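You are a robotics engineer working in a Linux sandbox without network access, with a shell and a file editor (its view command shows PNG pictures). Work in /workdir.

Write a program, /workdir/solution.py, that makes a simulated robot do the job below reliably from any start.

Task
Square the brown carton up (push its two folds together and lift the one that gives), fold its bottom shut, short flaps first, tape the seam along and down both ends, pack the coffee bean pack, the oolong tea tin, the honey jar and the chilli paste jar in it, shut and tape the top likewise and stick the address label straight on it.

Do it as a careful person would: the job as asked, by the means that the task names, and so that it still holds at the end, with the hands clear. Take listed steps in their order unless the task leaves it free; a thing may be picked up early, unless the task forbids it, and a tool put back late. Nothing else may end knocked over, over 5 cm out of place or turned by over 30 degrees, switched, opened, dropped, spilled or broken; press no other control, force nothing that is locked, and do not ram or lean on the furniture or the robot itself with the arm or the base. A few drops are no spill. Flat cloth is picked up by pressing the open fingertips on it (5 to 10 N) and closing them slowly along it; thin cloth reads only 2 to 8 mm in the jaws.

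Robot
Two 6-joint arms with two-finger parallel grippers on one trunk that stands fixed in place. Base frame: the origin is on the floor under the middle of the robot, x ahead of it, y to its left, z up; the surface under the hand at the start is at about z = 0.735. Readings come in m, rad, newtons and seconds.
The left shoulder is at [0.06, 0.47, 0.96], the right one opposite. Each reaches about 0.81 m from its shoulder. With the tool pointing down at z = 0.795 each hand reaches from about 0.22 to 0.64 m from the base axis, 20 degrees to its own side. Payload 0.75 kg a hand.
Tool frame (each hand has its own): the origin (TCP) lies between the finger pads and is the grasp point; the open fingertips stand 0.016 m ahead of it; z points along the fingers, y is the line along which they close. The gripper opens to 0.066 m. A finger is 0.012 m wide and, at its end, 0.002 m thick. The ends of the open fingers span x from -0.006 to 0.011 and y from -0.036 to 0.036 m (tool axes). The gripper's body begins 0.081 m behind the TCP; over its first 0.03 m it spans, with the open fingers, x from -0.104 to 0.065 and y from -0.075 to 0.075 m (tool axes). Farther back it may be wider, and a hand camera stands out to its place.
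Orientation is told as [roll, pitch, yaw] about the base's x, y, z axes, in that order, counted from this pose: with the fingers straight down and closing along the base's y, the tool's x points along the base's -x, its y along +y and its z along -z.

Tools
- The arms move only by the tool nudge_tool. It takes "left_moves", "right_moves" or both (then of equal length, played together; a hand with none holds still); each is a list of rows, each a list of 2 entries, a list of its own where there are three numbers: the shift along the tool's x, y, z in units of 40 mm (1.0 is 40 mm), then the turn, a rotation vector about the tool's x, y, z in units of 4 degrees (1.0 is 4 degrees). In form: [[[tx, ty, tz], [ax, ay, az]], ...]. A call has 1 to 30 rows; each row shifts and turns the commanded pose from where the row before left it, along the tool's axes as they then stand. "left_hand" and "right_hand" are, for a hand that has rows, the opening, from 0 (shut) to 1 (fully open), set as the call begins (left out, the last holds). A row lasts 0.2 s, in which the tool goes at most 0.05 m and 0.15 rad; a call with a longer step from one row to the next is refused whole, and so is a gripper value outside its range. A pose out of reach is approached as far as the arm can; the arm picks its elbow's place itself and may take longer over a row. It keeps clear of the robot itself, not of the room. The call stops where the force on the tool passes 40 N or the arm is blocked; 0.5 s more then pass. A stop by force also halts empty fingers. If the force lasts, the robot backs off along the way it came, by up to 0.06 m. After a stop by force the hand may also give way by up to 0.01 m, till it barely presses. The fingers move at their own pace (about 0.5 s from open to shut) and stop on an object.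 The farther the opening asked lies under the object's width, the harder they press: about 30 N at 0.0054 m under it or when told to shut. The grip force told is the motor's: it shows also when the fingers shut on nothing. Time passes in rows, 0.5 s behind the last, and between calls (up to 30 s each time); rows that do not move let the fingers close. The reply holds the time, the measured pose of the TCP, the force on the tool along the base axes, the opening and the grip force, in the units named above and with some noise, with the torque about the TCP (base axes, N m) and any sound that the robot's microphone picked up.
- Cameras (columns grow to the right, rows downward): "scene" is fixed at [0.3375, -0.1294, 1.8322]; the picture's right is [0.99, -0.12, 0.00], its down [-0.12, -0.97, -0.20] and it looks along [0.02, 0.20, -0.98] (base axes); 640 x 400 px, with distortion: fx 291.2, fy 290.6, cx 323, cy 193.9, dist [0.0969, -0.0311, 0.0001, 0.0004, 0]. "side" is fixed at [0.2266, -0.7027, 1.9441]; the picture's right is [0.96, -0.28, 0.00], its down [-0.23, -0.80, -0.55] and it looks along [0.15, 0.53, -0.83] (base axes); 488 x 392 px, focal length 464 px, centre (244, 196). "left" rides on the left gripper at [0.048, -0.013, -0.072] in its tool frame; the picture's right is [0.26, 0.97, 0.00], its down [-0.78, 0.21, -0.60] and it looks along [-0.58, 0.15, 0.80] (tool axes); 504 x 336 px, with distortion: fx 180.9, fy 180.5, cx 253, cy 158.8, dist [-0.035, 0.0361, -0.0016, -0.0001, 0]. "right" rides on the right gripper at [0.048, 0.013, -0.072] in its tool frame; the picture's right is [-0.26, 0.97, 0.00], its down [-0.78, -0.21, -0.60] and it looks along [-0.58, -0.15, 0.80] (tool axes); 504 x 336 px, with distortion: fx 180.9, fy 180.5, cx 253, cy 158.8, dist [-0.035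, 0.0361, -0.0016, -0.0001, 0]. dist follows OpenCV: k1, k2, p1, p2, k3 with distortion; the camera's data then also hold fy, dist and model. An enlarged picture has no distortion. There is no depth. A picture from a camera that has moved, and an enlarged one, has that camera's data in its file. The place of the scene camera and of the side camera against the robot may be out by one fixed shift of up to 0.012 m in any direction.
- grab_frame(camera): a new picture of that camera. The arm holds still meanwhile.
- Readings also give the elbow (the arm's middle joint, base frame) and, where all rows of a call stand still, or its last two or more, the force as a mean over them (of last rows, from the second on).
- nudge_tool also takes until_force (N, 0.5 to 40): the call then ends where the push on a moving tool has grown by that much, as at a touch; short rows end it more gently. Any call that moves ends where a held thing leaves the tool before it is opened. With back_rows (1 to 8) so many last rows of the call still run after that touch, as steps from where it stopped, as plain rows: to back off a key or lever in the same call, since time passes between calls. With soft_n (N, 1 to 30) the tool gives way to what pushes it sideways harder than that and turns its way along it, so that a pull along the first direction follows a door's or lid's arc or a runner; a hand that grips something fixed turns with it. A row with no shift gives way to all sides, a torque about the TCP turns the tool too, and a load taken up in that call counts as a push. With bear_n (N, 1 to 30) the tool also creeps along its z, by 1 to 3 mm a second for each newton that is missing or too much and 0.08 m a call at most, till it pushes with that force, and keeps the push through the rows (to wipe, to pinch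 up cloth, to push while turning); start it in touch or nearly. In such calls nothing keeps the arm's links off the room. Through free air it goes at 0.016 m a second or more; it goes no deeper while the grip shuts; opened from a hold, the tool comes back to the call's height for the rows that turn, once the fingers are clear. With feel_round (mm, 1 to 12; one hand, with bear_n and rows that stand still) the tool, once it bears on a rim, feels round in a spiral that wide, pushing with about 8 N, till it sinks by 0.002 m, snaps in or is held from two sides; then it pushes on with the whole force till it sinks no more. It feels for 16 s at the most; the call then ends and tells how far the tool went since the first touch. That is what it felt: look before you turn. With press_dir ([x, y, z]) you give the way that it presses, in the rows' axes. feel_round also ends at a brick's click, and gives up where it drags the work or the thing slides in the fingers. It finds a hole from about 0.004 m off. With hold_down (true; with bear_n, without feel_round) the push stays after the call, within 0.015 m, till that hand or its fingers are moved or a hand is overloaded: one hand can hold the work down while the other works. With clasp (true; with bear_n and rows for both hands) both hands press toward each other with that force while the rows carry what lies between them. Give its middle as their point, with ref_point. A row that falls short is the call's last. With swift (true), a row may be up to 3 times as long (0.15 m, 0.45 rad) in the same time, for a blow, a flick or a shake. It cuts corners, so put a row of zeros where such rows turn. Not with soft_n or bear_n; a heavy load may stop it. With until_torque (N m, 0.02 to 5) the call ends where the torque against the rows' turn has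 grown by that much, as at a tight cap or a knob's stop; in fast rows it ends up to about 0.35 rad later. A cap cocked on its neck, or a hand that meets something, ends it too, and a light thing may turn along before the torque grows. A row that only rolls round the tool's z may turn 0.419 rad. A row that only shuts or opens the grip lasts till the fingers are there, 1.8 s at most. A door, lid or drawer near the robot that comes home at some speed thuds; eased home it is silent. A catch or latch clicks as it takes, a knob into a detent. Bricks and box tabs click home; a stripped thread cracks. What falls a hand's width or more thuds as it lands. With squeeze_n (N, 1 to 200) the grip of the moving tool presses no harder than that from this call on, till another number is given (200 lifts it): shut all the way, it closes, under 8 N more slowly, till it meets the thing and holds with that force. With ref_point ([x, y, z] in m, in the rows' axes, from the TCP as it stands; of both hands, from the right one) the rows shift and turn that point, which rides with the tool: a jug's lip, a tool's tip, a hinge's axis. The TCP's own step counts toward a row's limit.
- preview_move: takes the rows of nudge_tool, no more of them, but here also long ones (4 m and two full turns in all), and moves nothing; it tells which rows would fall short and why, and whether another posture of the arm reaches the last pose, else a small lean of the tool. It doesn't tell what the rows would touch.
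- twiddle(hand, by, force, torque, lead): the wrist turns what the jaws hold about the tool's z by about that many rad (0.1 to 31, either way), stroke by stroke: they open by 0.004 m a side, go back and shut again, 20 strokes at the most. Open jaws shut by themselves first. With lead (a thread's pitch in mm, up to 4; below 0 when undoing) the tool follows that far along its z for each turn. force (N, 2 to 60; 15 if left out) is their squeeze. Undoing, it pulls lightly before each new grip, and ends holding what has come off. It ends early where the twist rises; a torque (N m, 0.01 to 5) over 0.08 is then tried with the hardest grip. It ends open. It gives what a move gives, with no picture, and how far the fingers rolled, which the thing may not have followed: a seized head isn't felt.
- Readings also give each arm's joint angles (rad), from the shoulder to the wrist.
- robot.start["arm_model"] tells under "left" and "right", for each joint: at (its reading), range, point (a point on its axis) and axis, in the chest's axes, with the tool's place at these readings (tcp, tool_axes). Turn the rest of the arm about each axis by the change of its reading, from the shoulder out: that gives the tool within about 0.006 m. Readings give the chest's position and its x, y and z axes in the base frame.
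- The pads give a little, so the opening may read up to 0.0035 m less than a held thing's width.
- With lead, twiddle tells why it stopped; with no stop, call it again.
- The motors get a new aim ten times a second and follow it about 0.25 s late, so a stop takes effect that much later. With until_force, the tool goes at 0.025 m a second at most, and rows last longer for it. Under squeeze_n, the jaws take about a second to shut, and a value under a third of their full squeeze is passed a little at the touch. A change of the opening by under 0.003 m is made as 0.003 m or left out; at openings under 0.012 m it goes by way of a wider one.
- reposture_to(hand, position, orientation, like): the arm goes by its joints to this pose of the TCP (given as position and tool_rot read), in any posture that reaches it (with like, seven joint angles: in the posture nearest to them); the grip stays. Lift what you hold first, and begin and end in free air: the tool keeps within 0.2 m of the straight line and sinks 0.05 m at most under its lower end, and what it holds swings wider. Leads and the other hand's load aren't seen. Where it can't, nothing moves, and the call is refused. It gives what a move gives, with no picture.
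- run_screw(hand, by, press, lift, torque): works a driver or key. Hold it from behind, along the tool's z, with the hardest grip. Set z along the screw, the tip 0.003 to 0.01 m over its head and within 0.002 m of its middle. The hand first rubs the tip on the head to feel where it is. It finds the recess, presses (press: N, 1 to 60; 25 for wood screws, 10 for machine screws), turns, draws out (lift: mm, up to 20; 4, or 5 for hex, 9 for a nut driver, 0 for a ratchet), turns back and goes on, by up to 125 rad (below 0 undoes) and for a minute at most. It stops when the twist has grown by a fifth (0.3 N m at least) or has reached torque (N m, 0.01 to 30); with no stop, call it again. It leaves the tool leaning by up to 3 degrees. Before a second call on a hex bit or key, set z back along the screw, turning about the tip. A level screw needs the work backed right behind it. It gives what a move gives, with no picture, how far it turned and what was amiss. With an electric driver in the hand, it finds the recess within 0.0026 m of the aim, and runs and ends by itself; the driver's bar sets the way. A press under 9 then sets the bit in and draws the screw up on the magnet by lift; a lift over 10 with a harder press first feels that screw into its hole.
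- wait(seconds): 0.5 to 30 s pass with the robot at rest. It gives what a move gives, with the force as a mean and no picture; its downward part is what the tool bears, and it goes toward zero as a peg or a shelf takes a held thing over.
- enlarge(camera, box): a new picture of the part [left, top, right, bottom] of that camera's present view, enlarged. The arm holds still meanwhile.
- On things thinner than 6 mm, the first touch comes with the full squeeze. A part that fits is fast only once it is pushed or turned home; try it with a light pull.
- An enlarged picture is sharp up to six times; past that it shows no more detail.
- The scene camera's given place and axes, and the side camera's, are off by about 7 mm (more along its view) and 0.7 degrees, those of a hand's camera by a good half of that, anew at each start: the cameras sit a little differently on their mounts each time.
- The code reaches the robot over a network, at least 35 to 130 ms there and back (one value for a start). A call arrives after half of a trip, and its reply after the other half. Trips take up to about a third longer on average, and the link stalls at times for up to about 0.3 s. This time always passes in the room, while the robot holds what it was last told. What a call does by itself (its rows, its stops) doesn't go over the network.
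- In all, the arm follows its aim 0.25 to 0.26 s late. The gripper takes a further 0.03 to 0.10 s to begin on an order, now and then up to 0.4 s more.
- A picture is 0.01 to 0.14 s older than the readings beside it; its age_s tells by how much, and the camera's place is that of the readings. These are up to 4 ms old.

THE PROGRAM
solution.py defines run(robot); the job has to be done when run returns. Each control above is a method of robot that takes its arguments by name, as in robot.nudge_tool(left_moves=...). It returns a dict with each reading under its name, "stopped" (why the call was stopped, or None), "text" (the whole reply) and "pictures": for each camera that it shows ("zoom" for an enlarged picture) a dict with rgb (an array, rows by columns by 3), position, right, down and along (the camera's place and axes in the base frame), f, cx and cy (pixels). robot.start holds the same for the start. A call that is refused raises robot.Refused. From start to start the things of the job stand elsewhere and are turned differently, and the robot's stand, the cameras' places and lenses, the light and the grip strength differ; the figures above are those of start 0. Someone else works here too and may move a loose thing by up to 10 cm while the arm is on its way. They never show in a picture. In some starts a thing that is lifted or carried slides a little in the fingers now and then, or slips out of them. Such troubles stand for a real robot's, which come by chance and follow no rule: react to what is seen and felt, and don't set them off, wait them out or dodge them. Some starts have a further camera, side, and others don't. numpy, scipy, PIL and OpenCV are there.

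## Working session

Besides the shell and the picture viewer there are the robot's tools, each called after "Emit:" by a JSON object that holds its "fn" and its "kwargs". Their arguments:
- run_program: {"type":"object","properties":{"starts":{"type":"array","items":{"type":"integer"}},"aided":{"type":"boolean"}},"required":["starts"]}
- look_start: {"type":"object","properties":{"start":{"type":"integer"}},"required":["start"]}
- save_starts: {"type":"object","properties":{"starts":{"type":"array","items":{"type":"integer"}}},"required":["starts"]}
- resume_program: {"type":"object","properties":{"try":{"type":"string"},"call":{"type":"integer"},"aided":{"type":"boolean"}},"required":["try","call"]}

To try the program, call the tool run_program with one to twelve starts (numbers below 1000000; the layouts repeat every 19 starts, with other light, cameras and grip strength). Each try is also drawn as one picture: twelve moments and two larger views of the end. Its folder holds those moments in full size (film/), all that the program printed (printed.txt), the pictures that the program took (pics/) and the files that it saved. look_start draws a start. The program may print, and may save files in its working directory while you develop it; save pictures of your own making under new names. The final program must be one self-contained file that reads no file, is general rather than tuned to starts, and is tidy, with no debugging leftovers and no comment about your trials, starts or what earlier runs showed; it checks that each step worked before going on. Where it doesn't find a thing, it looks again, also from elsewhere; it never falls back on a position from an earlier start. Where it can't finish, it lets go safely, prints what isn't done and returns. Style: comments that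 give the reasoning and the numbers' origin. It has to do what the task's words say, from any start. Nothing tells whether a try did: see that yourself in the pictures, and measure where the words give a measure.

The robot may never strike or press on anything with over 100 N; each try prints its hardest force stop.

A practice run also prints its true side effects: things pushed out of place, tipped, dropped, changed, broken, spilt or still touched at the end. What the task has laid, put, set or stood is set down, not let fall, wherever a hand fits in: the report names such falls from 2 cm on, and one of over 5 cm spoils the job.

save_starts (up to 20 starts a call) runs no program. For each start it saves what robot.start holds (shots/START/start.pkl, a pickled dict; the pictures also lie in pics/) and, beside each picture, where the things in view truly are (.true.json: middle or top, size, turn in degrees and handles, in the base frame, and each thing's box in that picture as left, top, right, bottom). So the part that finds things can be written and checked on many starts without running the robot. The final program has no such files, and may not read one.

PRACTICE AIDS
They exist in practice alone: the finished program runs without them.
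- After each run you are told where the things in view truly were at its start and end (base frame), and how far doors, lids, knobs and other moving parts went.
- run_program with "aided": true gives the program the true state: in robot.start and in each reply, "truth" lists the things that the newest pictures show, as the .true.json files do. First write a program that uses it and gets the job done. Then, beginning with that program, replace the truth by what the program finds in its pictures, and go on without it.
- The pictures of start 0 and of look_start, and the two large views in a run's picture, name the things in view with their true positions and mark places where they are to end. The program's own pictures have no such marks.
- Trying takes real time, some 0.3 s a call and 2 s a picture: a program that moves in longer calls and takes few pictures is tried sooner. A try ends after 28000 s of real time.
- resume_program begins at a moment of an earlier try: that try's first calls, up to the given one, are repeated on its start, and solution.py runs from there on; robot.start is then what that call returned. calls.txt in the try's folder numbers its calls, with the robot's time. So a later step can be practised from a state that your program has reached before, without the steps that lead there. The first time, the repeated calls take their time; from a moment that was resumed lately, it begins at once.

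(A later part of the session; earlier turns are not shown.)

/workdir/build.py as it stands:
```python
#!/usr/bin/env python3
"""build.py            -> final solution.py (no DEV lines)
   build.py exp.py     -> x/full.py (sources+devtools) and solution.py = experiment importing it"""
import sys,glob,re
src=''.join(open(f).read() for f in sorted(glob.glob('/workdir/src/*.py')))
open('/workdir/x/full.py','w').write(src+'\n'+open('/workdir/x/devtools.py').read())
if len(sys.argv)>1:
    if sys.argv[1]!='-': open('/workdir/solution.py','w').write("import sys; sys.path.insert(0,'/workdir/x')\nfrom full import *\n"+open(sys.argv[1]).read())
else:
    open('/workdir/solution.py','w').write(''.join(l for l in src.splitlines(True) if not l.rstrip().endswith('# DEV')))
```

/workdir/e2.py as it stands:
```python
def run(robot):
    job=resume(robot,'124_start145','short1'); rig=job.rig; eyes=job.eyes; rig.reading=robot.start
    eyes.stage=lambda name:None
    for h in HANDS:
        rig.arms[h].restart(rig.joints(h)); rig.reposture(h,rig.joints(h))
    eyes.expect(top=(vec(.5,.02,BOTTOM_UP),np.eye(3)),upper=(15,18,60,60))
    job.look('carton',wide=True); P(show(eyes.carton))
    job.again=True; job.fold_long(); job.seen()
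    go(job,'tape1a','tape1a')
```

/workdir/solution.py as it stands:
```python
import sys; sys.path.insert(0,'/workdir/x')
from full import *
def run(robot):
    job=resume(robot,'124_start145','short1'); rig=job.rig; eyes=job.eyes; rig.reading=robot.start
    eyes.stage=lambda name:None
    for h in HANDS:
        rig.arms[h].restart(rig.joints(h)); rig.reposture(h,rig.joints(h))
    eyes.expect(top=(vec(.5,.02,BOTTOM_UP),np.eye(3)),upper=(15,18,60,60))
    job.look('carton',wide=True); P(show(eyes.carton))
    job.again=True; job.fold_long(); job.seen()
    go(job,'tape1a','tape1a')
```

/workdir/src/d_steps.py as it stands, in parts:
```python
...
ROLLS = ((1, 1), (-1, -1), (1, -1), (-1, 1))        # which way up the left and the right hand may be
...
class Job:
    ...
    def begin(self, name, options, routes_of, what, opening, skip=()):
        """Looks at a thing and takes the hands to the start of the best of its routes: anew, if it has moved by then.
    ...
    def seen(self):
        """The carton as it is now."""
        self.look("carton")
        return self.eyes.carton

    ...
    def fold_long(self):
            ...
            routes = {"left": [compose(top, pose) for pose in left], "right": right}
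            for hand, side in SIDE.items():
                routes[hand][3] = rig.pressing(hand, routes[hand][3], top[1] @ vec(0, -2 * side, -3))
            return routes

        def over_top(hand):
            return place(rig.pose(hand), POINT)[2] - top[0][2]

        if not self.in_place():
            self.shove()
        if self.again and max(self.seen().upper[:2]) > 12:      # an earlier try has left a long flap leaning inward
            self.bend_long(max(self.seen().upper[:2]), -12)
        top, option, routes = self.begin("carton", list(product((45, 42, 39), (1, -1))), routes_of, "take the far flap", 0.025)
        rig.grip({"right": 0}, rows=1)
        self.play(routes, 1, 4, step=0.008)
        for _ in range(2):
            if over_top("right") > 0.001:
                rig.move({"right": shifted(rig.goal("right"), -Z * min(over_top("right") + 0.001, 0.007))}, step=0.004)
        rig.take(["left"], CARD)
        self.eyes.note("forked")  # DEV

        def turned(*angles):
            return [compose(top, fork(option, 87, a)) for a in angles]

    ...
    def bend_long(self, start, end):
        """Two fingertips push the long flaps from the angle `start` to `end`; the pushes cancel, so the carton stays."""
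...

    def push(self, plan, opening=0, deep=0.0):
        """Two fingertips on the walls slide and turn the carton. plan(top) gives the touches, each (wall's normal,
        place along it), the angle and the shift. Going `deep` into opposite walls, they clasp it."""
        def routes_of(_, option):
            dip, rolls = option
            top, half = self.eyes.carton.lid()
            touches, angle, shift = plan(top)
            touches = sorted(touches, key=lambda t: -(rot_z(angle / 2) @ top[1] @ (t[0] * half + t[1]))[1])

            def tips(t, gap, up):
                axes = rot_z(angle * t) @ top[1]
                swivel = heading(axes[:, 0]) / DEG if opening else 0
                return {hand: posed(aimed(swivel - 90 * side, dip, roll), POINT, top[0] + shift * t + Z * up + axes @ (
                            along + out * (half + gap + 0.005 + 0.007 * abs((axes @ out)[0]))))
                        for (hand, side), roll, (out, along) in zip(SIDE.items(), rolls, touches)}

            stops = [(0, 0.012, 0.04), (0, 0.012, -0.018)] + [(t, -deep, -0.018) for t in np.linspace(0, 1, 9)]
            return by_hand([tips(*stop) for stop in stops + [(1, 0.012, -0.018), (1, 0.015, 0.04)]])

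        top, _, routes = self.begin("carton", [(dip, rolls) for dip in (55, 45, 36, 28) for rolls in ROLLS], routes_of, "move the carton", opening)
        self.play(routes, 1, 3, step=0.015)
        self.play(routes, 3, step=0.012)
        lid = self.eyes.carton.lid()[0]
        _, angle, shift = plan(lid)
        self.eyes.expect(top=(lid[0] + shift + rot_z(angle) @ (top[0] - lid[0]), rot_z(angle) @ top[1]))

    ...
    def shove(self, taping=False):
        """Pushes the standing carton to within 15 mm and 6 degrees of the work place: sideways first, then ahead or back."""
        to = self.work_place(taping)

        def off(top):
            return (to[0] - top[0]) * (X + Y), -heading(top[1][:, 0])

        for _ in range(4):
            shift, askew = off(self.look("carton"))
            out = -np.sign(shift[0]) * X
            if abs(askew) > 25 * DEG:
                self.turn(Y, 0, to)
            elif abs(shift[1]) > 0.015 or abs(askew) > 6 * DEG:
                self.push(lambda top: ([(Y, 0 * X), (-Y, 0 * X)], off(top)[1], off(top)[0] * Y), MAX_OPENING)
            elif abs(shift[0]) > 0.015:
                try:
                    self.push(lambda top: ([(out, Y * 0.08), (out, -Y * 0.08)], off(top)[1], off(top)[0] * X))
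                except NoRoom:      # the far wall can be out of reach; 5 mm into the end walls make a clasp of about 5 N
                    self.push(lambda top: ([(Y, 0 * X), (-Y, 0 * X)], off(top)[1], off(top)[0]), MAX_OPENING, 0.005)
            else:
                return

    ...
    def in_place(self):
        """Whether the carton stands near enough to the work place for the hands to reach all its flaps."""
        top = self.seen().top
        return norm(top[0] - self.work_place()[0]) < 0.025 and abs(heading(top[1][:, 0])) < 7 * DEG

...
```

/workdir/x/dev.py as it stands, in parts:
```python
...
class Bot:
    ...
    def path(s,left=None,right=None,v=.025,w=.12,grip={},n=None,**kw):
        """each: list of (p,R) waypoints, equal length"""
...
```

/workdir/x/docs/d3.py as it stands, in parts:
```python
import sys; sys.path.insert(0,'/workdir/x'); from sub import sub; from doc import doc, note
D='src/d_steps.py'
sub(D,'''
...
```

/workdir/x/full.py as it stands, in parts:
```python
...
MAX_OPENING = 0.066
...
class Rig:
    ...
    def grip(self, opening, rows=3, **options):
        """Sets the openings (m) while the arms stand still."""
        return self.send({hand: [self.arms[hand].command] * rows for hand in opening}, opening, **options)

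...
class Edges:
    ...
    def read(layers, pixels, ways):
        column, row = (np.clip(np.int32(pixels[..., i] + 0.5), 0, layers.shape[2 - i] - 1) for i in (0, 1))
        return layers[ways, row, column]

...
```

```bash
cd /workdir; grep -av "park" runs/126_start145/log.txt | cut -c1-200 | tail -40
```

```text
   CARTON #231 WIDE [0.27, 0.19] [0.495 0.099 0.912] yaw 0.4 tilt 0 skew 0 up [16 18 74 80] low [0 0 0 0] no truth
[0.495 0.099 0.912] yaw 0.4 tilt 0 skew 0 up [16 18 74 80] low [0 0 0 0]
   CHOICE move the carton -0.4 None
WHY move the carton -9.02 (28, (1, 1)) | right no track [-9, -9, -0.11, 0.09, 0.17, 0.23, 0.28, 0.32, 0.36, 0.4, 0.43, 0.4, 0.47]
   CHOICE move the carton 1.0 (55, (1, 1))
   LOOK still carton 0.27 0.27 1 0.4
   CARTON #241  [0.11, 0.28] [0.492 0.099 0.912] yaw 0.5 tilt 0 skew 0 up [16 16 76 80] low [0 0 0 0] err [-2  1  0  0  0 -1 -4  0]
   CHOICE move the carton -0.4 None
WHY move the carton -9.02 (28, (1, 1)) | right no track [-9, -9, -0.0, 0.11, 0.18, 0.24, 0.28, 0.33, 0.36, 0.4, 0.43, 0.4, 0.47]
   CHOICE move the carton 1.0 (55, (1, 1))
   LOOK still carton 0.27 0.28 1 0.0
   CARTON #251  [0.1, 0.28] [0.491 0.098 0.912] yaw 0.0 tilt 0 skew 0 up [17 16 77 81] low [0 0 0 0] err [-2  1  0  0  0 -1 -3  0]
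   CHOICE move the carton -0.4 None
WHY move the carton -9.02 (28, (1, 1)) | right no track [-9, -9, 0.02, 0.12, 0.19, 0.24, 0.29, 0.33, 0.37, 0.4, 0.43, 0.4, 0.47]
   CHOICE move the carton 1.0 (55, (1, 1))
   LOOK still carton 0.27 0.28 1 0.1
   CARTON #259  [0.11, 0.28] [0.491 0.1   0.912] yaw 0.1 tilt 0 skew 1 up [16 16 78 80] low [0 0 0 0] err [-1  1  0  1  0 -1 -3 -1]
   CHOICE move the carton -0.4 None
WHY move the carton -9.02 (28, (1, 1)) | right no track [-9, -9, 0.01, 0.11, 0.18, 0.24, 0.28, 0.32, 0.36, 0.4, 0.43, 0.4, 0.47]
   CHOICE move the carton 1.0 (55, (1, 1))
   LOOK still carton 0.26 0.28 1 0.1
   CARTON #269  [0.1, 0.29] [0.491 0.098 0.912] yaw 0.4 tilt 0 skew 0 up [17 16 79 80] low [0 0 0 0] err [-2  1  0  0  0 -1 -1  0]
   CHOICE bend the long flaps 1.0 (42, (1, 1))
   LOOK still carton 0.26 0.29 0 0.2
   CARTON #282  [0.3, 0.3] [0.499 0.108 0.912] yaw -13.2 tilt 0 skew -0 up [ 0 -5 50 56] low [0 0 0 0] err [ 0  0  0  0  0 -2  1 -1]
   CHOICE take the far flap 0.54 (39, 1)
   LOOK still carton 0.32 0.3 0 0.0
   > #294 forked: [0.498 0.107 0.913] yaw -13.1 tilt 0 skew -0 up [ 1 -3 77 98] low [0 0 0 0] [ 2  1 12] [-1  2  3] [0.0024, 0.0]
   > #297 right off: [0.504 0.107 0.913] yaw -12.4 tilt 1 skew 2 up [37 -3 84 88] low [1 0 0 0] [ 1 -3  4] [0 1 1] [0.0027, 0.0]
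   CHOICE fold the near flap -0.4 None
WHY fold the near flap -9.03 (50, 60, -1) | right no track [0.37, 0.35, 0.18, -9, -9, -9]
```

```bash
cd /workdir && python3 - <<'E'
import sys; sys.path.insert(0,'/workdir/x'); from sub import sub
sub('src/d_steps.py','''# the far wall can be out of reach; 5 mm into the end walls make a clasp of about 5 N''','''# the far wall can be out of reach: the hands then clasp the end walls, with about 7 N''',
'off(top)[0]), MAX_OPENING, 0.005)','off(top)[0]), MAX_OPENING, 0.012)',
'''the angle and the shift. Going `deep` into opposite walls, they clasp it."""''','''the angle and the shift. They aim 5 mm off the walls, or by `deep` nearer."""''',
'''        if not self.in_place():
            self.shove()
        if self.again and max(self.seen().upper[:2]) > 12:      # an earlier try has left a long flap leaning inward
            self.bend_long(max(self.seen().upper[:2]), -12)
''','''        if self.again and max(self.seen().upper[:2]) > 12:      # an earlier try has left a long flap leaning inward
            self.shove()
            self.bend_long(max(self.seen().upper[:2]), -12)
        if not self.in_place():
            self.shove()
''')
E
sed -i "s/    go(job,'tape1a','tape1a')//" e2.py; ./build.py e2.py && python3 -c "import ast;ast.parse(open('solution.py').read())"
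```

```text
(no output)
```

Emit:
{"fn": "resume_program", "kwargs": {"try": "123_start145", "call": 282, "aided": true}}

```text
start 145: the program crashed; ended at 735 s after 112 calls; force stops 0; side effects: pc carton back bottom is still touched; pc carton left bottom is still touched; picture: runs/127_start145/film.png
truly, at the start (base frame, m): brown carton middle [0.436, 0.242, 0.737], turned -95.0 degrees; coffee bean pack middle [0.496, 0.608, 0.779], turned -66.0 degrees; brown carton inside top [0.391, 0.245, 0.813], turned -95.0 degrees; oolong tea tin middle [0.534, 0.526, 0.776], turned -66.0 degrees; honey jar middle [0.414, 0.57, 0.771], turned -66.0 degrees; chilli paste jar middle [0.452, 0.488, 0.765], turned -66.0 degrees; address label middle [0.444, -0.256, 0.81], turned -90.0 degrees; brown carton back bottom flap middle [0.335, 0.1, 0.746], turned to 0.0 degrees (shut 90.0, open 0.0); brown carton back wall middle [0.423, 0.092, 0.746], turned to 178.0 degrees (shut 90.0, open 0.0); red tape gun middle [0.448, -0.112, 0.764], turned 0.0 degrees; brown carton left bottom flap middle [0.354, 0.284, 0.743], turned to 0.0 degrees (shut 90.0, open 0.0); brown carton back top flap middle [0.512, 0.085, 0.746], turned to 0.0 degrees (shut 90.0, open 0.0); brown carton front bottom flap middle [0.347, 0.249, 0.737], turned to 0.0 degrees (shut 90.0, open 0.0); flat produce tray middle [0.474, 0.548, 0.742], turned -66.0 degrees; brown carton left wall middle [0.439, 0.277, 0.743], turned to 2.0 degrees (shut 90.0, open 0.0); brown carton left top flap middle [0.523, 0.27, 0.743], turned to 0.0 degrees (shut 90.0, open 0.0)
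truly, at the end (base frame, m): brown carton middle [0.446, 0.082, 0.861], turned -82.0 degrees; coffee bean pack middle [0.496, 0.608, 0.779], turned -66.0 degrees; brown carton inside top [0.522, 0.093, 0.906], turned -82.0 degrees; oolong tea tin middle [0.534, 0.526, 0.776], turned -66.0 degrees; honey jar middle [0.414, 0.57, 0.771], turned -66.0 degrees; chilli paste jar middle [0.452, 0.488, 0.765], turned -66.0 degrees; address label middle [0.444, -0.256, 0.81], turned -90.0 degrees; brown carton left bottom flap middle [0.511, 0.168, 0.927], turned to 60.8 degrees (shut 90.0, open 0.0); brown carton right bottom flap middle [0.535, 0.014, 0.923], turned to 67.5 degrees (shut 90.0, open 0.0); brown carton back bottom flap middle [0.599, 0.098, 0.95], turned to -0.4 degrees (shut 90.0, open 0.0); brown carton left wall middle [0.507, 0.201, 0.861], turned to 87.7 degrees (shut 90.0, open 0.0); brown carton right wall middle [0.538, -0.021, 0.861], turned to 87.7 degrees (shut 90.0, open 0.0); brown carton back wall middle [0.599, 0.098, 0.861], turned to 92.3 degrees (shut 90.0, open 0.0); brown carton front bottom flap middle [0.447, 0.082, 0.95], turned to 0.8 degrees (shut 90.0, open 0.0); brown carton left top flap middle [0.507, 0.201, 0.777], turned to -0.3 degrees (shut 90.0, open 0.0); brown carton right top flap middle [0.538, -0.021, 0.777], turned to 0.0 degrees (shut 90.0, open 0.0)
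truly, parts that move: brown carton back bottom flap turns from 90 (shut) to 0 (open) degrees: 0 at the start, -9 to 19.8 on the way, -0.4 at the end; brown carton back wall turns from 90 (shut) to 0 (open) degrees: 178 at the start, 82.6 to 178 on the way, 92.3 at the end; brown carton left bottom flap turns from 90 (shut) to 0 (open) degrees: 0 at the start, 0 to 80.5 on the way, 60.8 at the end; brown carton back top flap turns from 90 (shut) to 0 (open) degrees: 0 at the start, 0 to 1.2 on the way, 0.7 at the end; brown carton front bottom flap turns from 90 (shut) to 0 (open) degrees: 0 at the start, -8.5 to 17.1 on the way, 0.8 at the end; brown carton left wall turns from 90 (shut) to 0 (open) degrees: 2 at the start, 2 to 97.4 on the way, 87.7 at the end; brown carton left top flap turns from 90 (shut) to 0 (open) degrees: 0 at the start, -0.4 to 0 on the way, -0.3 at the end; brown carton right bottom flap turns from 90 (shut) to 0 (open) degrees: 80.5 at the start, 57 to 114.6 on the way, 67.5 at the end
Traceback (most recent call last):
  File "solution.py", line 10, in run
    job.again=True; job.fold_long(); job.seen()
                    ~~~~~~~~~~~~~^^
  File "/workdir/x/full.py", line 2229, in fold_long
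    _, routes = rig.enter(list(product((90, 70), (70, 62, 55), (1, -1))), on_left_flap, "hold the short flap", ("left",), 0)
                ~~~~~~~~~^^^^^^^^^^^^^^^^^^^^^^^^^^^^^^^^^^^^^^^^^^^^^^^^^^^^^^^^^^^^^^^^^^^^^^^^^^^^^^^^^^^^^^^^^^^^^^^^^^^
  File "/workdir/x/full.py", line 720, in enter
    option, routes, tracks = self.choose(options, routes_of, what, skip, opening)
                             ~~~~~~~~~~~^^^^^^^^^^^^^^^^^^^^^^^^^^^^^^^^^^^^^^^^^
  File "/workdir/x/full.py", line 3169, in _choose2
    try: out=_choose(s,options,routes_of,what,skip,opening)
             ~~~~~~~^^^^^^^^^^^^^^^^^^^^^^^^^^^^^^^^^^^^^^^
  File "/workdir/x/full.py", line 667, in choose
    raise NoRoom(f"there is no room or reach to {what}")
full.NoRoom: there is no room or reach to hold the short flap
```

```bash
cd /workdir; grep -av "park\|WHY" runs/127_start145/log.txt | cut -c1-170 | tail -30
```

```text
   CHOICE move the carton -0.4 None
   CHOICE move the carton 1.0 (55, (1, 1))
   LOOK still carton 0.27 0.29 1 0.1
   CARTON #260  [0.1, 0.28] [0.502 0.101 0.912] yaw 2.4 tilt 0 skew 0 up [16 15 80 80] low [0 0 0 0] err [-1  0  0  0  0 -1  0  0]
   CHOICE move the carton -0.4 None
   CHOICE move the carton 1.0 (55, (1, 1))
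   LOOK still carton 0.27 0.28 1 0.1
   CARTON #272  [0.1, 0.29] [0.504 0.099 0.912] yaw 1.5 tilt 0 skew 0 up [16 15 76 80] low [0 0 0 0] err [-2  0  0  0  0 -1 -4  0]
   CHOICE bend the long flaps 1.0 (34, (1, 1))
   LOOK still carton 0.26 0.29 1 0.7
   CARTON #284  [0.32, 0.32] [0.507 0.1   0.912] yaw -14.6 tilt 0 skew -2 up [-1 -1 50 56] low [0 0 0 0] err [-1  1  0  0  0 -2  0 -1]
   CHOICE move the carton 1.0 (55, (1, 1))
   LOOK still carton 0.32 0.32 1 0.4
   CARTON #295  [0.31, 0.31] [0.514 0.098 0.912] yaw -0.8 tilt 0 skew -0 up [-1 -1 50 57] low [0 0 0 0] err [ 0  1  0 -1  0 -2  1  0]
   CHOICE move the carton -0.4 None
   CHOICE move the carton 1.0 (55, (1, 1))
   LOOK still carton 0.3 0.31 0 0.1
   CARTON #305  [0.11, 0.3] [0.52  0.092 0.912] yaw 6.5 tilt 0 skew 3 up [-2 -2 51 57] low [0 0 0 0] err [-1  1  0  0 -1 -2  2  0]
   CHOICE move the carton 1.0 (45, (1, 1))
   LOOK still carton 0.3 0.3 0 0.1
   CARTON #313  [0.3, 0.3] [0.516 0.098 0.912] yaw 4.2 tilt 0 skew 4 up [-1 -2 51 58] low [0 0 0 0] err [ 0  1  0  0  0 -2  2  1]
   CHOICE move the carton -0.4 None
   CHOICE move the carton 1.0 (55, (1, 1))
   LOOK still carton 0.3 0.3 0 0.1
   CARTON #321  [0.09, 0.3] [0.516 0.093 0.912] yaw 7.1 tilt 0 skew 4 up [-2 -2 51 57] low [0 0 0 0] err [-1  0  0  0 -1 -2  2  0]
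   CHOICE take the far flap 1.0 (45, 1)
   LOOK still carton 0.3 0.3 0 0.1
   > #336 forked: [0.518 0.09  0.912] yaw 7.2 tilt 0 skew 3 up [  1   1  63 112] low [0 0 0 0] [ 4  2 13] [-3  3  2] [0.0024, 0.0]
   > #338 jam: [0.518 0.09  0.916] yaw 8.8 tilt 3 skew 3 up [ 20  -1  74 113] low [ 0 -4  0  0] [ 0  2 16] [-4  5  2] [0.0111, 0.0]
   CHOICE hold the short flap -0.4 None
```

```bash
cd /workdir && python3 x/mv.py 127_start145 297 305 | cut -c1-130; grep -n "def lid" -A12 src/c4_carton.py; sed -n '/    def carry/,/    def pack/p' src/d_steps.py | head -50
```

```text
297 r [ 0.517 -0.045  0.974] z [-0.01  0.62 -0.79] e [ 2  0 12] F [-6 -3 -1] w 0.0659
299 l [0.52  0.237 0.96 ] z [ 0.03 -0.54 -0.84] e [ 1  1 -1] F [0 1 0] w 0.0659
299 r [ 0.517 -0.045  0.974] z [-0.01  0.62 -0.79] e [ 1  0 -9] F [-4 -3 -1] w 0.0659
300 r [ 0.517 -0.045  0.974] z [-0.01  0.62 -0.79] e [0 1 3] F [4 3 0] w 0.0659
301 r [ 0.517 -0.045  0.974] z [-0.01  0.62 -0.79] e [-1  0  1] F [-1 -1  0] w 0.0659
302 l [0.518 0.213 0.902] z [ 0.02 -0.54 -0.84] e [ 4 14 -4] F [-4 10  1] w 0.0659
302 r [ 0.519 -0.021  0.916] z [-0.    0.61 -0.79] e [  9 -14  -4] F [ -7 -12   0] w 0.0659
303 l [0.403 0.242 0.961] z [ 0.03 -0.54 -0.84] e [ 0  2 -1] F [ 0  0 -2] w 0.0659
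303 r [ 0.406 -0.047  0.973] z [-0.01  0.61 -0.79] e [ 0 -1  1] F [ 0  0 -2] w 0.0659
304 l [0.403 0.313 0.98 ] z [ 0.03 -0.54 -0.84] e [-1 -1 -3] F [ 3 -1 -2] w 0.0659
71:    def lid(self):
72-        """The level frame in the middle of its upper side, and that side's half sizes."""
73-        if self.lies():
74-            return compose(self.left_fold(), (vec(0, -0.111 - 0.15 * np.sin(self.skew * DEG), 2 * WIDE), np.eye(3))), vec(HALF_HIGH + FLAP, LONG, 0)
75-        return self.top, vec(WIDE + CARD / 2, LONG + CARD / 2, 0)
76-
77-    def flat(self):
78-        """Of a flat carton: the frame in its middle."""
79-        return compose(self.left_fold(), (Z * FLAT[2] - Y * FLAT[1], np.eye(3)))
80-
81-    def left_fold(self):
82-        """Of a lying carton: the frame on the table in the middle of its lower left edge."""
83-        at = place(self.top, vec(0, 0.111 + 0.075 * np.sin(self.skew * DEG), -HALF_HIGH))
    def carry(self, splay=0):
        """Carries the open carton by its short flaps to the work place, and bends them outward if asked.

        The flaps rub on each other from a skew of 2.6 degrees on, so the hands also twist the rest of the skew out."""
        rig, to = self.rig, self.work_place()
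        twist = 0 if splay else np.clip(self.twist + self.seen().skew * self.again, -5, 10)
        rest = at_rest(splay)

        def routes_of(top, option):
            lean, rolls = option
            now = np.minimum(self.eyes.carton.upper[2:], 8)        # leaning farther inward, the hands would meet
            stops = [(top, 0.055, now), (top, 0, now), (shifted(top, Z * 0.012), 0, now), (shifted(to, Z * 0.012), 0, 0, twist), (to, 0, 0, twist)]
            stops += [(to, 0, angle, twist) for angle in (*np.linspace(0, splay, 5)[1:], (splay + rest) / 2, rest)] + [(to, 0.06, rest)]
            return by_hand([self.pinches(box, lean, 0, rolls, *stop) for box, *stop in stops])

        _, _, routes = self.begin("carton", list(product((-20, -30, -10, -40), ROLLS[:2])), routes_of, "carry the carton", 0.035)
        self.play(routes, 1, 2, step=0.012)
        rig.settle(*HANDS, rounds=2)
        rig.take(HANDS, CARD)
        self.play(routes, 2, 4, step=0.012)
        self.play(routes, 4, 11, step=0.006, turn=0.07)
        rig.release(0.03)
        self.play(routes, 11, step=0.015)
        self.eyes.expect(top=to, skew=0, upper=(0, 0, rest, rest))
        self.twist = twist

    # ------------------------------------------------------ goods and label

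    def pack(self, name):
```

```bash
cd /workdir && python3 - <<'E'
import sys; sys.path.insert(0,'/workdir/x'); from sub import sub
sub('src/d_steps.py','''    def push(self, plan, opening=0, deep=0.0):''','''    def push(self, plan, opening=0, clasp=False):''',
'''the angle and the shift. They aim 5 mm off the walls, or by `deep` nearer."""''','''the angle and the shift.

        To `clasp` opposite walls they go 10 mm deeper, for about 8 N, and nearly level, as only their ends grip."""''',
'(t, -deep, -0.018)','(t, -0.01 * clasp, -0.018)',
'''        top, _, routes = self.begin("carton", [(dip, rolls) for dip in (55, 45, 36, 28) for rolls in ROLLS], routes_of, "move the carton", opening)''',
'''        options = list(product((10, 18) if clasp else (55, 45, 36, 28), ROLLS))
        top, _, routes = self.begin("carton", options, routes_of, "move the carton", opening)''',
'MAX_OPENING, 0.012)\n','MAX_OPENING, clasp=True)\n',
'the hands then clasp the end walls, with about 7 N','the hands then take it by its end walls')
E
sed -i "s/    job.again=True; job.fold_long(); job.seen()/    job.shove(); job.seen()/" e2.py; ./build.py e2.py && python3 -c "import ast;ast.parse(open('solution.py').read())"
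```

```text
(no output)
```

Emit:
{"fn": "resume_program", "kwargs": {"try": "123_start145", "call": 282, "aided": true}}

```text
start 145: the program ran to its end; ended at 585 s after 10 calls; force stops 0; side effects: none; picture: runs/128_start145/film.png
truly, at the start (base frame, m): brown carton middle [0.436, 0.242, 0.737], turned -95.0 degrees; coffee bean pack middle [0.496, 0.608, 0.779], turned -66.0 degrees; brown carton inside top [0.391, 0.245, 0.813], turned -95.0 degrees; oolong tea tin middle [0.534, 0.526, 0.776], turned -66.0 degrees; honey jar middle [0.414, 0.57, 0.771], turned -66.0 degrees; chilli paste jar middle [0.452, 0.488, 0.765], turned -66.0 degrees; address label middle [0.444, -0.256, 0.81], turned -90.0 degrees; brown carton back bottom flap middle [0.335, 0.1, 0.746], turned to 0.0 degrees (shut 90.0, open 0.0); brown carton back wall middle [0.423, 0.092, 0.746], turned to 178.0 degrees (shut 90.0, open 0.0); red tape gun middle [0.448, -0.112, 0.764], turned 0.0 degrees; brown carton left bottom flap middle [0.354, 0.284, 0.743], turned to 0.0 degrees (shut 90.0, open 0.0); brown carton back top flap middle [0.512, 0.085, 0.746], turned to 0.0 degrees (shut 90.0, open 0.0); brown carton front bottom flap middle [0.347, 0.249, 0.737], turned to 0.0 degrees (shut 90.0, open 0.0); flat produce tray middle [0.474, 0.548, 0.742], turned -66.0 degrees; brown carton left wall middle [0.439, 0.277, 0.743], turned to 2.0 degrees (shut 90.0, open 0.0); brown carton left top flap middle [0.523, 0.27, 0.743], turned to 0.0 degrees (shut 90.0, open 0.0)
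truly, at the end (base frame, m): brown carton middle [0.334, 0.1, 0.861], turned -90.0 degrees; coffee bean pack middle [0.496, 0.608, 0.779], turned -66.0 degrees; brown carton inside top [0.411, 0.101, 0.906], turned -90.0 degrees; oolong tea tin middle [0.534, 0.526, 0.776], turned -66.0 degrees; honey jar middle [0.414, 0.57, 0.771], turned -66.0 degrees; chilli paste jar middle [0.452, 0.488, 0.765], turned -66.0 degrees; address label middle [0.444, -0.256, 0.81], turned -90.0 degrees; brown carton right bottom flap middle [0.411, 0.027, 0.915], turned to 80.4 degrees (shut 90.0, open 0.0); brown carton left bottom flap middle [0.41, 0.175, 0.915], turned to 80.4 degrees (shut 90.0, open 0.0); brown carton right wall middle [0.412, -0.011, 0.861], turned to 89.9 degrees (shut 90.0, open 0.0); brown carton left wall middle [0.41, 0.213, 0.861], turned to 89.9 degrees (shut 90.0, open 0.0); brown carton front bottom flap middle [0.345, 0.1, 0.949], turned to 16.9 degrees (shut 90.0, open 0.0); brown carton back bottom flap middle [0.476, 0.101, 0.949], turned to 16.9 degrees (shut 90.0, open 0.0); brown carton left top flap middle [0.41, 0.213, 0.777], turned to -0.4 degrees (shut 90.0, open 0.0); brown carton back wall middle [0.488, 0.101, 0.861], turned to 90.1 degrees (shut 90.0, open 0.0); red tape gun middle [0.448, -0.112, 0.764], turned 0.0 degrees
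truly, parts that move: brown carton back bottom flap turns from 90 (shut) to 0 (open) degrees: 0 at the start, 0 to 17.1 on the way, 16.9 at the end; brown carton back wall turns from 90 (shut) to 0 (open) degrees: 178 at the start, 90.1 to 178 on the way, 90.1 at the end; brown carton left bottom flap turns from 90 (shut) to 0 (open) degrees: 0 at the start, 0 to 80.5 on the way, 80.4 at the end; brown carton back top flap turns from 90 (shut) to 0 (open) degrees: 0 at the start, 0 to 1.2 on the way, 1.2 at the end; brown carton front bottom flap turns from 90 (shut) to 0 (open) degrees: 0 at the start, 0 to 17.1 on the way, 16.9 at the end; brown carton left wall turns from 90 (shut) to 0 (open) degrees: 2 at the start, 2 to 89.9 on the way, 89.9 at the end; brown carton left top flap turns from 90 (shut) to 0 (open) degrees: 0 at the start, -0.4 to 0 on the way, -0.4 at the end; brown carton right bottom flap turns from 90 (shut) to 0 (open) degrees: 80.5 at the start, 80.4 to 80.5 on the way, 80.4 at the end
```

```bash
cd /workdir; grep -av "park" runs/128_start145/log.txt | cut -c1-170 | tail -30
```

```text
   CARTON #231 WIDE [0.27, 0.19] [0.495 0.099 0.912] yaw 0.3 tilt 0 skew 0 up [16 18 73 79] low [0 0 0 0] no truth
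[0.495 0.099 0.912] yaw 0.3 tilt 0 skew 0 up [16 18 73 79] low [0 0 0 0]
   CHOICE move the carton -0.4 None
WHY move the carton -9.02 (28, (1, 1)) | right no track [-9, -9, -0.09, 0.09, 0.17, 0.23, 0.28, 0.32, 0.36, 0.4, 0.43, 0.4, 0.47]
   CHOICE move the carton 1.0 (10, (-1, -1))
   LOOK still carton 0.27 0.27 0 0.5
   CARTON #238  [0.27, 0.09] [0.406 0.1   0.912] yaw 0.8 tilt 0 skew 1 up [16 16 72 79] low [0 0 0 0] err [-2  0  0  1 -1 -1 -9 -2]
```

```bash
cd /workdir && (./dry 8 12 2>&1 | tail -3) && python3 build.py && python3 -c "
import ast;ast.parse(open('solution.py').read())
import runpy; d=runpy.run_path('solution.py'); print('run' in d)" && wc -l solution.py && grep -n "DEV\|os\.\|open(\| P(\|DRY\|pickle\|sys\.\|truth" solution.py | head; head -30 solution.py; cp solution.py x/final_129.py; rm -rf x/src_129; cp -r src x/src_129
```

```text
layout 12 sim 1014 s cpu 12 s 
layout 8 sim 1019 s cpu 13 s 
True
2866 solution.py
1947:                return self.room_to_open(at, skew, 0.7)
1950:            return min(first, self.room_to_open(shifted(at, X * 0.008), 73, min(first, 0.7))) if first > 0 else first
2078:    def room_to_open(self, fold, skew, enough):
"""Squares a flat carton up, shuts and tapes its bottom, packs it, shuts and tapes its top and labels it.

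The parts, from the ground up:
  geometry, kinematics    poses, and the arms' joint angles for a pose
  Rig                     moves the hands in true coordinates, past friction and sag, and plans ways round the things
  View, Plan, Edges       pictures, and what is measured in them
  Cameras                 calibrates the arms' readings and the cameras against each other, on the table's grain
  Carton, Tracker, Eyes   the things' shapes, and where they are now
  Job                     the steps (listed in Job.steps): each looks first, is checked after, and is repeated if need be

Lengths are in m and forces in N. The angles of flaps, walls and a step's options are in degrees, all others in rad.
The things' sizes and the card's springiness are measured figures; every place comes from this run's pictures.
"""

from functools import partial
from itertools import cycle, product
from typing import NamedTuple

import cv2
import numpy as np
from scipy.optimize import least_squares
from scipy.spatial.transform import Rotation

# ------------------------------------------------------------------ geometry
# A pose is a pair (position, rotation matrix); the matrix's columns are the frame's axes in the base frame.

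X, Y, Z = np.eye(3)
DEG = np.pi / 180
TABLE = 0.735                       # height of the table top, as the task gives it
DOWN = np.diag([-1.0, 1.0, -1.0])   # the tool's axes at roll = pitch = yaw = 0
```

Emit:
{"fn": "run_program", "kwargs": {"starts": [150,151,152,153,154]}}

```text
start 150: the program ran to its end; ended at 1547 s after 850 calls; force stops 0; side effects: none; picture: runs/129_start150/film.png
truly, at the start (base frame, m): brown carton middle [0.445, 0.08, 0.737], turned -90.0 degrees; coffee bean pack middle [0.35, 0.324, 0.779], turned 95.0 degrees; brown carton inside top [0.4, 0.079, 0.813], turned -90.0 degrees; oolong tea tin middle [0.343, 0.414, 0.776], turned 95.0 degrees; honey jar middle [0.44, 0.331, 0.771], turned 95.0 degrees; chilli paste jar middle [0.433, 0.421, 0.765], turned 95.0 degrees; address label middle [0.444, -0.406, 0.81], turned -90.0 degrees; brown carton back bottom flap middle [0.356, -0.07, 0.746], turned to 0.0 degrees (shut 90.0, open 0.0); brown carton back wall middle [0.445, -0.07, 0.746], turned to 178.0 degrees (shut 90.0, open 0.0); brown carton front bottom flap middle [0.356, 0.079, 0.737], turned to 0.0 degrees (shut 90.0, open 0.0); brown carton left bottom flap middle [0.36, 0.115, 0.743], turned to 0.0 degrees (shut 90.0, open 0.0); brown carton back top flap middle [0.534, -0.07, 0.746], turned to 0.0 degrees (shut 90.0, open 0.0); flat produce tray middle [0.392, 0.373, 0.742], turned 95.0 degrees; brown carton left wall middle [0.445, 0.115, 0.743], turned to 2.0 degrees (shut 90.0, open 0.0); red tape gun middle [0.445, -0.241, 0.764], turned -5.0 degrees; brown carton front top flap middle [0.534, 0.08, 0.737], turned to 0.0 degrees (shut 90.0, open 0.0)
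truly, at the end (base frame, m): brown carton middle [0.484, 0.019, 0.787], turned -90.0 degrees; coffee bean pack middle [0.406, 0.108, 0.781], turned -180.0 degrees; brown carton inside top [0.407, 0.02, 0.743], turned -90.0 degrees; oolong tea tin middle [0.401, -0.065, 0.778], turned -85.0 degrees; honey jar middle [0.402, -0.006, 0.772], turned 154.0 degrees; chilli paste jar middle [0.401, 0.048, 0.766], turned -88.0 degrees; address label middle [0.377, 0.008, 0.841], turned -1.0 degrees
truly, parts that move: brown carton back bottom flap turns from 90 (shut) to 0 (open) degrees: 0 at the start, 0 to 90.3 on the way, 90 at the end; brown carton back wall turns from 90 (shut) to 0 (open) degrees: 178 at the start, 45 to 178 on the way, 90 at the end; brown carton front bottom flap turns from 90 (shut) to 0 (open) degrees: 0 at the start, 0 to 90.3 on the way, 90 at the end; brown carton left bottom flap turns from 90 (shut) to 0 (open) degrees: 0 at the start, -11 to 90 on the way, 89.7 at the end; brown carton back top flap turns from 90 (shut) to 0 (open) degrees: 0 at the start, -55 to 90.3 on the way, 90.2 at the end; brown carton left wall turns from 90 (shut) to 0 (open) degrees: 2 at the start, 2 to 135 on the way, 90 at the end; brown carton front top flap turns from 90 (shut) to 0 (open) degrees: 0 at the start, -58.9 to 90.3 on the way, 90.2 at the end; brown carton left top flap turns from 90 (shut) to 0 (open) degrees: 0 at the start, -43.5 to 93.6 on the way, 89.9 at the end

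start 151: the program ran to its end; ended at 1522 s after 808 calls; force stops 0; side effects: none; picture: runs/129_start151/film.png
truly, at the start (base frame, m): brown carton middle [0.411, 0.177, 0.737], turned -79.0 degrees; coffee bean pack middle [0.483, 0.458, 0.779], turned -160.0 degrees; brown carton inside top [0.367, 0.168, 0.813], turned -79.0 degrees; oolong tea tin middle [0.398, 0.428, 0.776], turned -160.0 degrees; honey jar middle [0.452, 0.543, 0.771], turned -160.0 degrees; chilli paste jar middle [0.368, 0.513, 0.765], turned -160.0 degrees; address label middle [0.444, -0.306, 0.81], turned -90.0 degrees; brown carton back bottom flap middle [0.354, 0.012, 0.746], turned to 0.0 degrees (shut 90.0, open 0.0); brown carton back wall middle [0.441, 0.03, 0.746], turned to 178.0 degrees (shut 90.0, open 0.0); brown carton front bottom flap middle [0.324, 0.159, 0.737], turned to 0.0 degrees (shut 90.0, open 0.0); brown carton left bottom flap middle [0.321, 0.194, 0.743], turned to 0.0 degrees (shut 90.0, open 0.0); red tape gun middle [0.459, -0.153, 0.764], turned -2.0 degrees; brown carton left wall middle [0.404, 0.211, 0.743], turned to 2.0 degrees (shut 90.0, open 0.0); brown carton back top flap middle [0.528, 0.047, 0.746], turned to 0.0 degrees (shut 90.0, open 0.0); flat produce tray middle [0.425, 0.486, 0.742], turned -160.0 degrees; brown carton front top flap middle [0.498, 0.194, 0.737], turned to 0.0 degrees (shut 90.0, open 0.0)
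truly, at the end (base frame, m): brown carton middle [0.474, 0.103, 0.787], turned -94.0 degrees; coffee bean pack middle [0.401, 0.194, 0.781], turned -5.0 degrees; brown carton inside top [0.397, 0.108, 0.743], turned -94.0 degrees; oolong tea tin middle [0.39, 0.022, 0.778], turned 16.0 degrees; honey jar middle [0.394, 0.081, 0.772], turned 134.0 degrees; chilli paste jar middle [0.398, 0.135, 0.766], turned 165.0 degrees; address label middle [0.367, 0.105, 0.84], turned -4.0 degrees
truly, parts that move: brown carton back bottom flap turns from 90 (shut) to 0 (open) degrees: 0 at the start, -0.6 to 90.3 on the way, 90 at the end; brown carton back wall turns from 90 (shut) to 0 (open) degrees: 178 at the start, 45 to 178 on the way, 91 at the end; brown carton front bottom flap turns from 90 (shut) to 0 (open) degrees: 0 at the start, -0.3 to 90.3 on the way, 90 at the end; brown carton left bottom flap turns from 90 (shut) to 0 (open) degrees: 0 at the start, -11.5 to 90 on the way, 89.7 at the end; brown carton left wall turns from 90 (shut) to 0 (open) degrees: 2 at the start, 2 to 135 on the way, 89 at the end; brown carton back top flap turns from 90 (shut) to 0 (open) degrees: 0 at the start, -59.6 to 90.3 on the way, 90.3 at the end; brown carton front top flap turns from 90 (shut) to 0 (open) degrees: 0 at the start, -52.1 to 90.3 on the way, 90.2 at the end; brown carton left top flap turns from 90 (shut) to 0 (open) degrees: 0 at the start, -43.2 to 92.8 on the way, 89.9 at the end

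start 152: the program ran to its end; ended at 1446 s after 787 calls; force stops 0; side effects: none; picture: runs/129_start152/film.png
truly, at the start (base frame, m): brown carton middle [0.418, 0.085, 0.737], turned -91.0 degrees; coffee bean pack middle [0.379, 0.392, 0.779], turned 102.0 degrees; brown carton inside top [0.373, 0.085, 0.813], turned -91.0 degrees; oolong tea tin middle [0.36, 0.48, 0.776], turned 102.0 degrees; honey jar middle [0.467, 0.41, 0.771], turned 102.0 degrees; chilli paste jar middle [0.448, 0.498, 0.765], turned 102.0 degrees; address label middle [0.444, -0.406, 0.81], turned -90.0 degrees; brown carton back bottom flap middle [0.327, -0.064, 0.746], turned to 0.0 degrees (shut 90.0, open 0.0); brown carton back wall middle [0.416, -0.065, 0.746], turned to 178.0 degrees (shut 90.0, open 0.0); brown carton front bottom flap middle [0.329, 0.086, 0.737], turned to 0.0 degrees (shut 90.0, open 0.0); brown carton left bottom flap middle [0.334, 0.121, 0.743], turned to 0.0 degrees (shut 90.0, open 0.0); brown carton left wall middle [0.419, 0.12, 0.743], turned to 2.0 degrees (shut 90.0, open 0.0); brown carton back top flap middle [0.504, -0.067, 0.746], turned to 0.0 degrees (shut 90.0, open 0.0); flat produce tray middle [0.413, 0.445, 0.742], turned 102.0 degrees; brown carton front top flap middle [0.507, 0.083, 0.737], turned to 0.0 degrees (shut 90.0, open 0.0); brown carton left top flap middle [0.504, 0.118, 0.743], turned to 0.0 degrees (shut 90.0, open 0.0)
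truly, at the end (base frame, m): brown carton middle [0.484, 0.017, 0.787], turned -91.0 degrees; coffee bean pack middle [0.408, 0.108, 0.781], turned -1.0 degrees; brown carton inside top [0.408, 0.018, 0.743], turned -91.0 degrees; oolong tea tin middle [0.403, -0.064, 0.778], turned -81.0 degrees; honey jar middle [0.404, -0.007, 0.772], turned -82.0 degrees; chilli paste jar middle [0.407, 0.047, 0.766], turned -80.0 degrees; address label middle [0.374, 0.009, 0.84], turned -2.0 degrees
truly, parts that move: brown carton back bottom flap turns from 90 (shut) to 0 (open) degrees: 0 at the start, 0 to 90.3 on the way, 90 at the end; brown carton back wall turns from 90 (shut) to 0 (open) degrees: 178 at the start, 45 to 178 on the way, 90.9 at the end; brown carton front bottom flap turns from 90 (shut) to 0 (open) degrees: 0 at the start, 0 to 90.3 on the way, 90 at the end; brown carton left bottom flap turns from 90 (shut) to 0 (open) degrees: 0 at the start, -11.3 to 90 on the way, 89.7 at the end; brown carton left wall turns from 90 (shut) to 0 (open) degrees: 2 at the start, 2 to 135 on the way, 89.1 at the end; brown carton back top flap turns from 90 (shut) to 0 (open) degrees: 0 at the start, -56.6 to 90.3 on the way, 90.3 at the end; brown carton front top flap turns from 90 (shut) to 0 (open) degrees: 0 at the start, -57.2 to 90.3 on the way, 90.1 at the end; brown carton left top flap turns from 90 (shut) to 0 (open) degrees: 0 at the start, -43.2 to 95.8 on the way, 89.9 at the end

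start 153: the program ran to its end; ended at 1502 s after 784 calls; force stops 0; side effects: none; picture: runs/129_start153/film.png
truly, at the start (base frame, m): brown carton middle [0.374, 0.029, 0.737], turned -87.0 degrees; coffee bean pack middle [0.33, 0.372, 0.779], turned 70.0 degrees; brown carton inside top [0.329, 0.027, 0.813], turned -87.0 degrees; oolong tea tin middle [0.362, 0.456, 0.776], turned 70.0 degrees; honey jar middle [0.414, 0.34, 0.771], turned 70.0 degrees; chilli paste jar middle [0.446, 0.424, 0.765], turned 70.0 degrees; address label middle [0.394, -0.456, 0.81], turned -90.0 degrees; brown carton left wall middle [0.372, 0.064, 0.743], turned to 2.0 degrees (shut 90.0, open 0.0); brown carton left bottom flap middle [0.288, 0.06, 0.743], turned to 0.0 degrees (shut 90.0, open 0.0); brown carton front bottom flap middle [0.285, 0.025, 0.737], turned to 0.0 degrees (shut 90.0, open 0.0); brown carton back wall middle [0.381, -0.121, 0.746], turned to 178.0 degrees (shut 90.0, open 0.0); brown carton left top flap middle [0.457, 0.068, 0.743], turned to 0.0 degrees (shut 90.0, open 0.0); brown carton front top flap middle [0.463, 0.033, 0.737], turned to 0.0 degrees (shut 90.0, open 0.0); brown carton back bottom flap middle [0.292, -0.125, 0.746], turned to 0.0 degrees (shut 90.0, open 0.0); brown carton back top flap middle [0.469, -0.117, 0.746], turned to 0.0 degrees (shut 90.0, open 0.0); flat produce tray middle [0.388, 0.398, 0.742], turned 70.0 degrees
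truly, at the end (base frame, m): brown carton middle [0.468, 0.018, 0.787], turned -94.0 degrees; coffee bean pack middle [0.397, 0.114, 0.781], turned -3.0 degrees; brown carton inside top [0.392, 0.024, 0.743], turned -94.0 degrees; oolong tea tin middle [0.385, -0.06, 0.778], turned -113.0 degrees; honey jar middle [0.39, -0.001, 0.772], turned 156.0 degrees; chilli paste jar middle [0.394, 0.053, 0.766], turned -114.0 degrees; address label middle [0.36, 0.022, 0.84], turned -3.0 degrees
truly, parts that move: brown carton left wall turns from 90 (shut) to 0 (open) degrees: 2 at the start, 2 to 135 on the way, 89.6 at the end; brown carton left bottom flap turns from 90 (shut) to 0 (open) degrees: 0 at the start, -1.3 to 90 on the way, 89.7 at the end; brown carton front bottom flap turns from 90 (shut) to 0 (open) degrees: 0 at the start, -0.1 to 90.3 on the way, 90 at the end; brown carton back wall turns from 90 (shut) to 0 (open) degrees: 178 at the start, 45 to 178 on the way, 90.4 at the end; brown carton left top flap turns from 90 (shut) to 0 (open) degrees: 0 at the start, -43.9 to 95.2 on the way, 89.9 at the end; brown carton front top flap turns from 90 (shut) to 0 (open) degrees: 0 at the start, -56.3 to 90.3 on the way, 90.2 at the end; brown carton back bottom flap turns from 90 (shut) to 0 (open) degrees: 0 at the start, -0.1 to 90.3 on the way, 90 at the end; brown carton back top flap turns from 90 (shut) to 0 (open) degrees: 0 at the start, -58.1 to 90.3 on the way, 90.3 at the end

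start 154: the program ran to its end; ended at 1724 s after 881 calls; force stops 0; side effects: none; picture: runs/129_start154/film.png
truly, at the start (base frame, m): brown carton middle [0.421, 0.072, 0.737], turned -95.0 degrees; coffee bean pack middle [0.436, 0.263, 0.779], turned 171.0 degrees; brown carton inside top [0.377, 0.076, 0.813], turned -95.0 degrees; oolong tea tin middle [0.347, 0.278, 0.776], turned 171.0 degrees; honey jar middle [0.451, 0.352, 0.771], turned 171.0 degrees; chilli paste jar middle [0.362, 0.367, 0.765], turned 171.0 degrees; address label middle [0.444, -0.406, 0.81], turned -90.0 degrees; brown carton back bottom flap middle [0.319, -0.069, 0.746], turned to 0.0 degrees (shut 90.0, open 0.0); brown carton back wall middle [0.408, -0.077, 0.746], turned to 178.0 degrees (shut 90.0, open 0.0); brown carton front bottom flap middle [0.333, 0.08, 0.737], turned to 0.0 degrees (shut 90.0, open 0.0); flat produce tray middle [0.399, 0.315, 0.742], turned 171.0 degrees; brown carton left bottom flap middle [0.34, 0.115, 0.743], turned to 0.0 degrees (shut 90.0, open 0.0); brown carton left wall middle [0.425, 0.107, 0.743], turned to 2.0 degrees (shut 90.0, open 0.0); brown carton back top flap middle [0.496, -0.086, 0.746], turned to 0.0 degrees (shut 90.0, open 0.0); brown carton front top flap middle [0.51, 0.064, 0.737], turned to 0.0 degrees (shut 90.0, open 0.0); brown carton left top flap middle [0.509, 0.099, 0.743], turned to 0.0 degrees (shut 90.0, open 0.0)
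truly, at the end (base frame, m): brown carton middle [0.486, 0.013, 0.787], turned -95.0 degrees; coffee bean pack middle [0.416, 0.11, 0.781], turned 174.0 degrees; brown carton inside top [0.409, 0.02, 0.743], turned -95.0 degrees; oolong tea tin middle [0.4, -0.065, 0.778], turned -8.0 degrees; honey jar middle [0.406, -0.008, 0.772], turned -14.0 degrees; chilli paste jar middle [0.41, 0.046, 0.766], turned -16.0 degrees; address label middle [0.381, 0.02, 0.84], turned -7.0 degrees
truly, parts that move: brown carton back bottom flap turns from 90 (shut) to 0 (open) degrees: 0 at the start, -1.1 to 90.3 on the way, 90 at the end; brown carton back wall turns from 90 (shut) to 0 (open) degrees: 178 at the start, 45 to 178 on the way, 90.9 at the end; brown carton front bottom flap turns from 90 (shut) to 0 (open) degrees: 0 at the start, -0.6 to 90.3 on the way, 90 at the end; brown carton left bottom flap turns from 90 (shut) to 0 (open) degrees: 0 at the start, -0.1 to 90.4 on the way, 89.7 at the end; brown carton left wall turns from 90 (shut) to 0 (open) degrees: 2 at the start, 2 to 135 on the way, 89.1 at the end; brown carton back top flap turns from 90 (shut) to 0 (open) degrees: 0 at the start, -52.1 to 90.3 on the way, 90.3 at the end; brown carton front top flap turns from 90 (shut) to 0 (open) degrees: 0 at the start, -58.7 to 90.3 on the way, 90.1 at the end; brown carton left top flap turns from 90 (shut) to 0 (open) degrees: 0 at the start, -39.3 to 93.2 on the way, 89.9 at the end
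```

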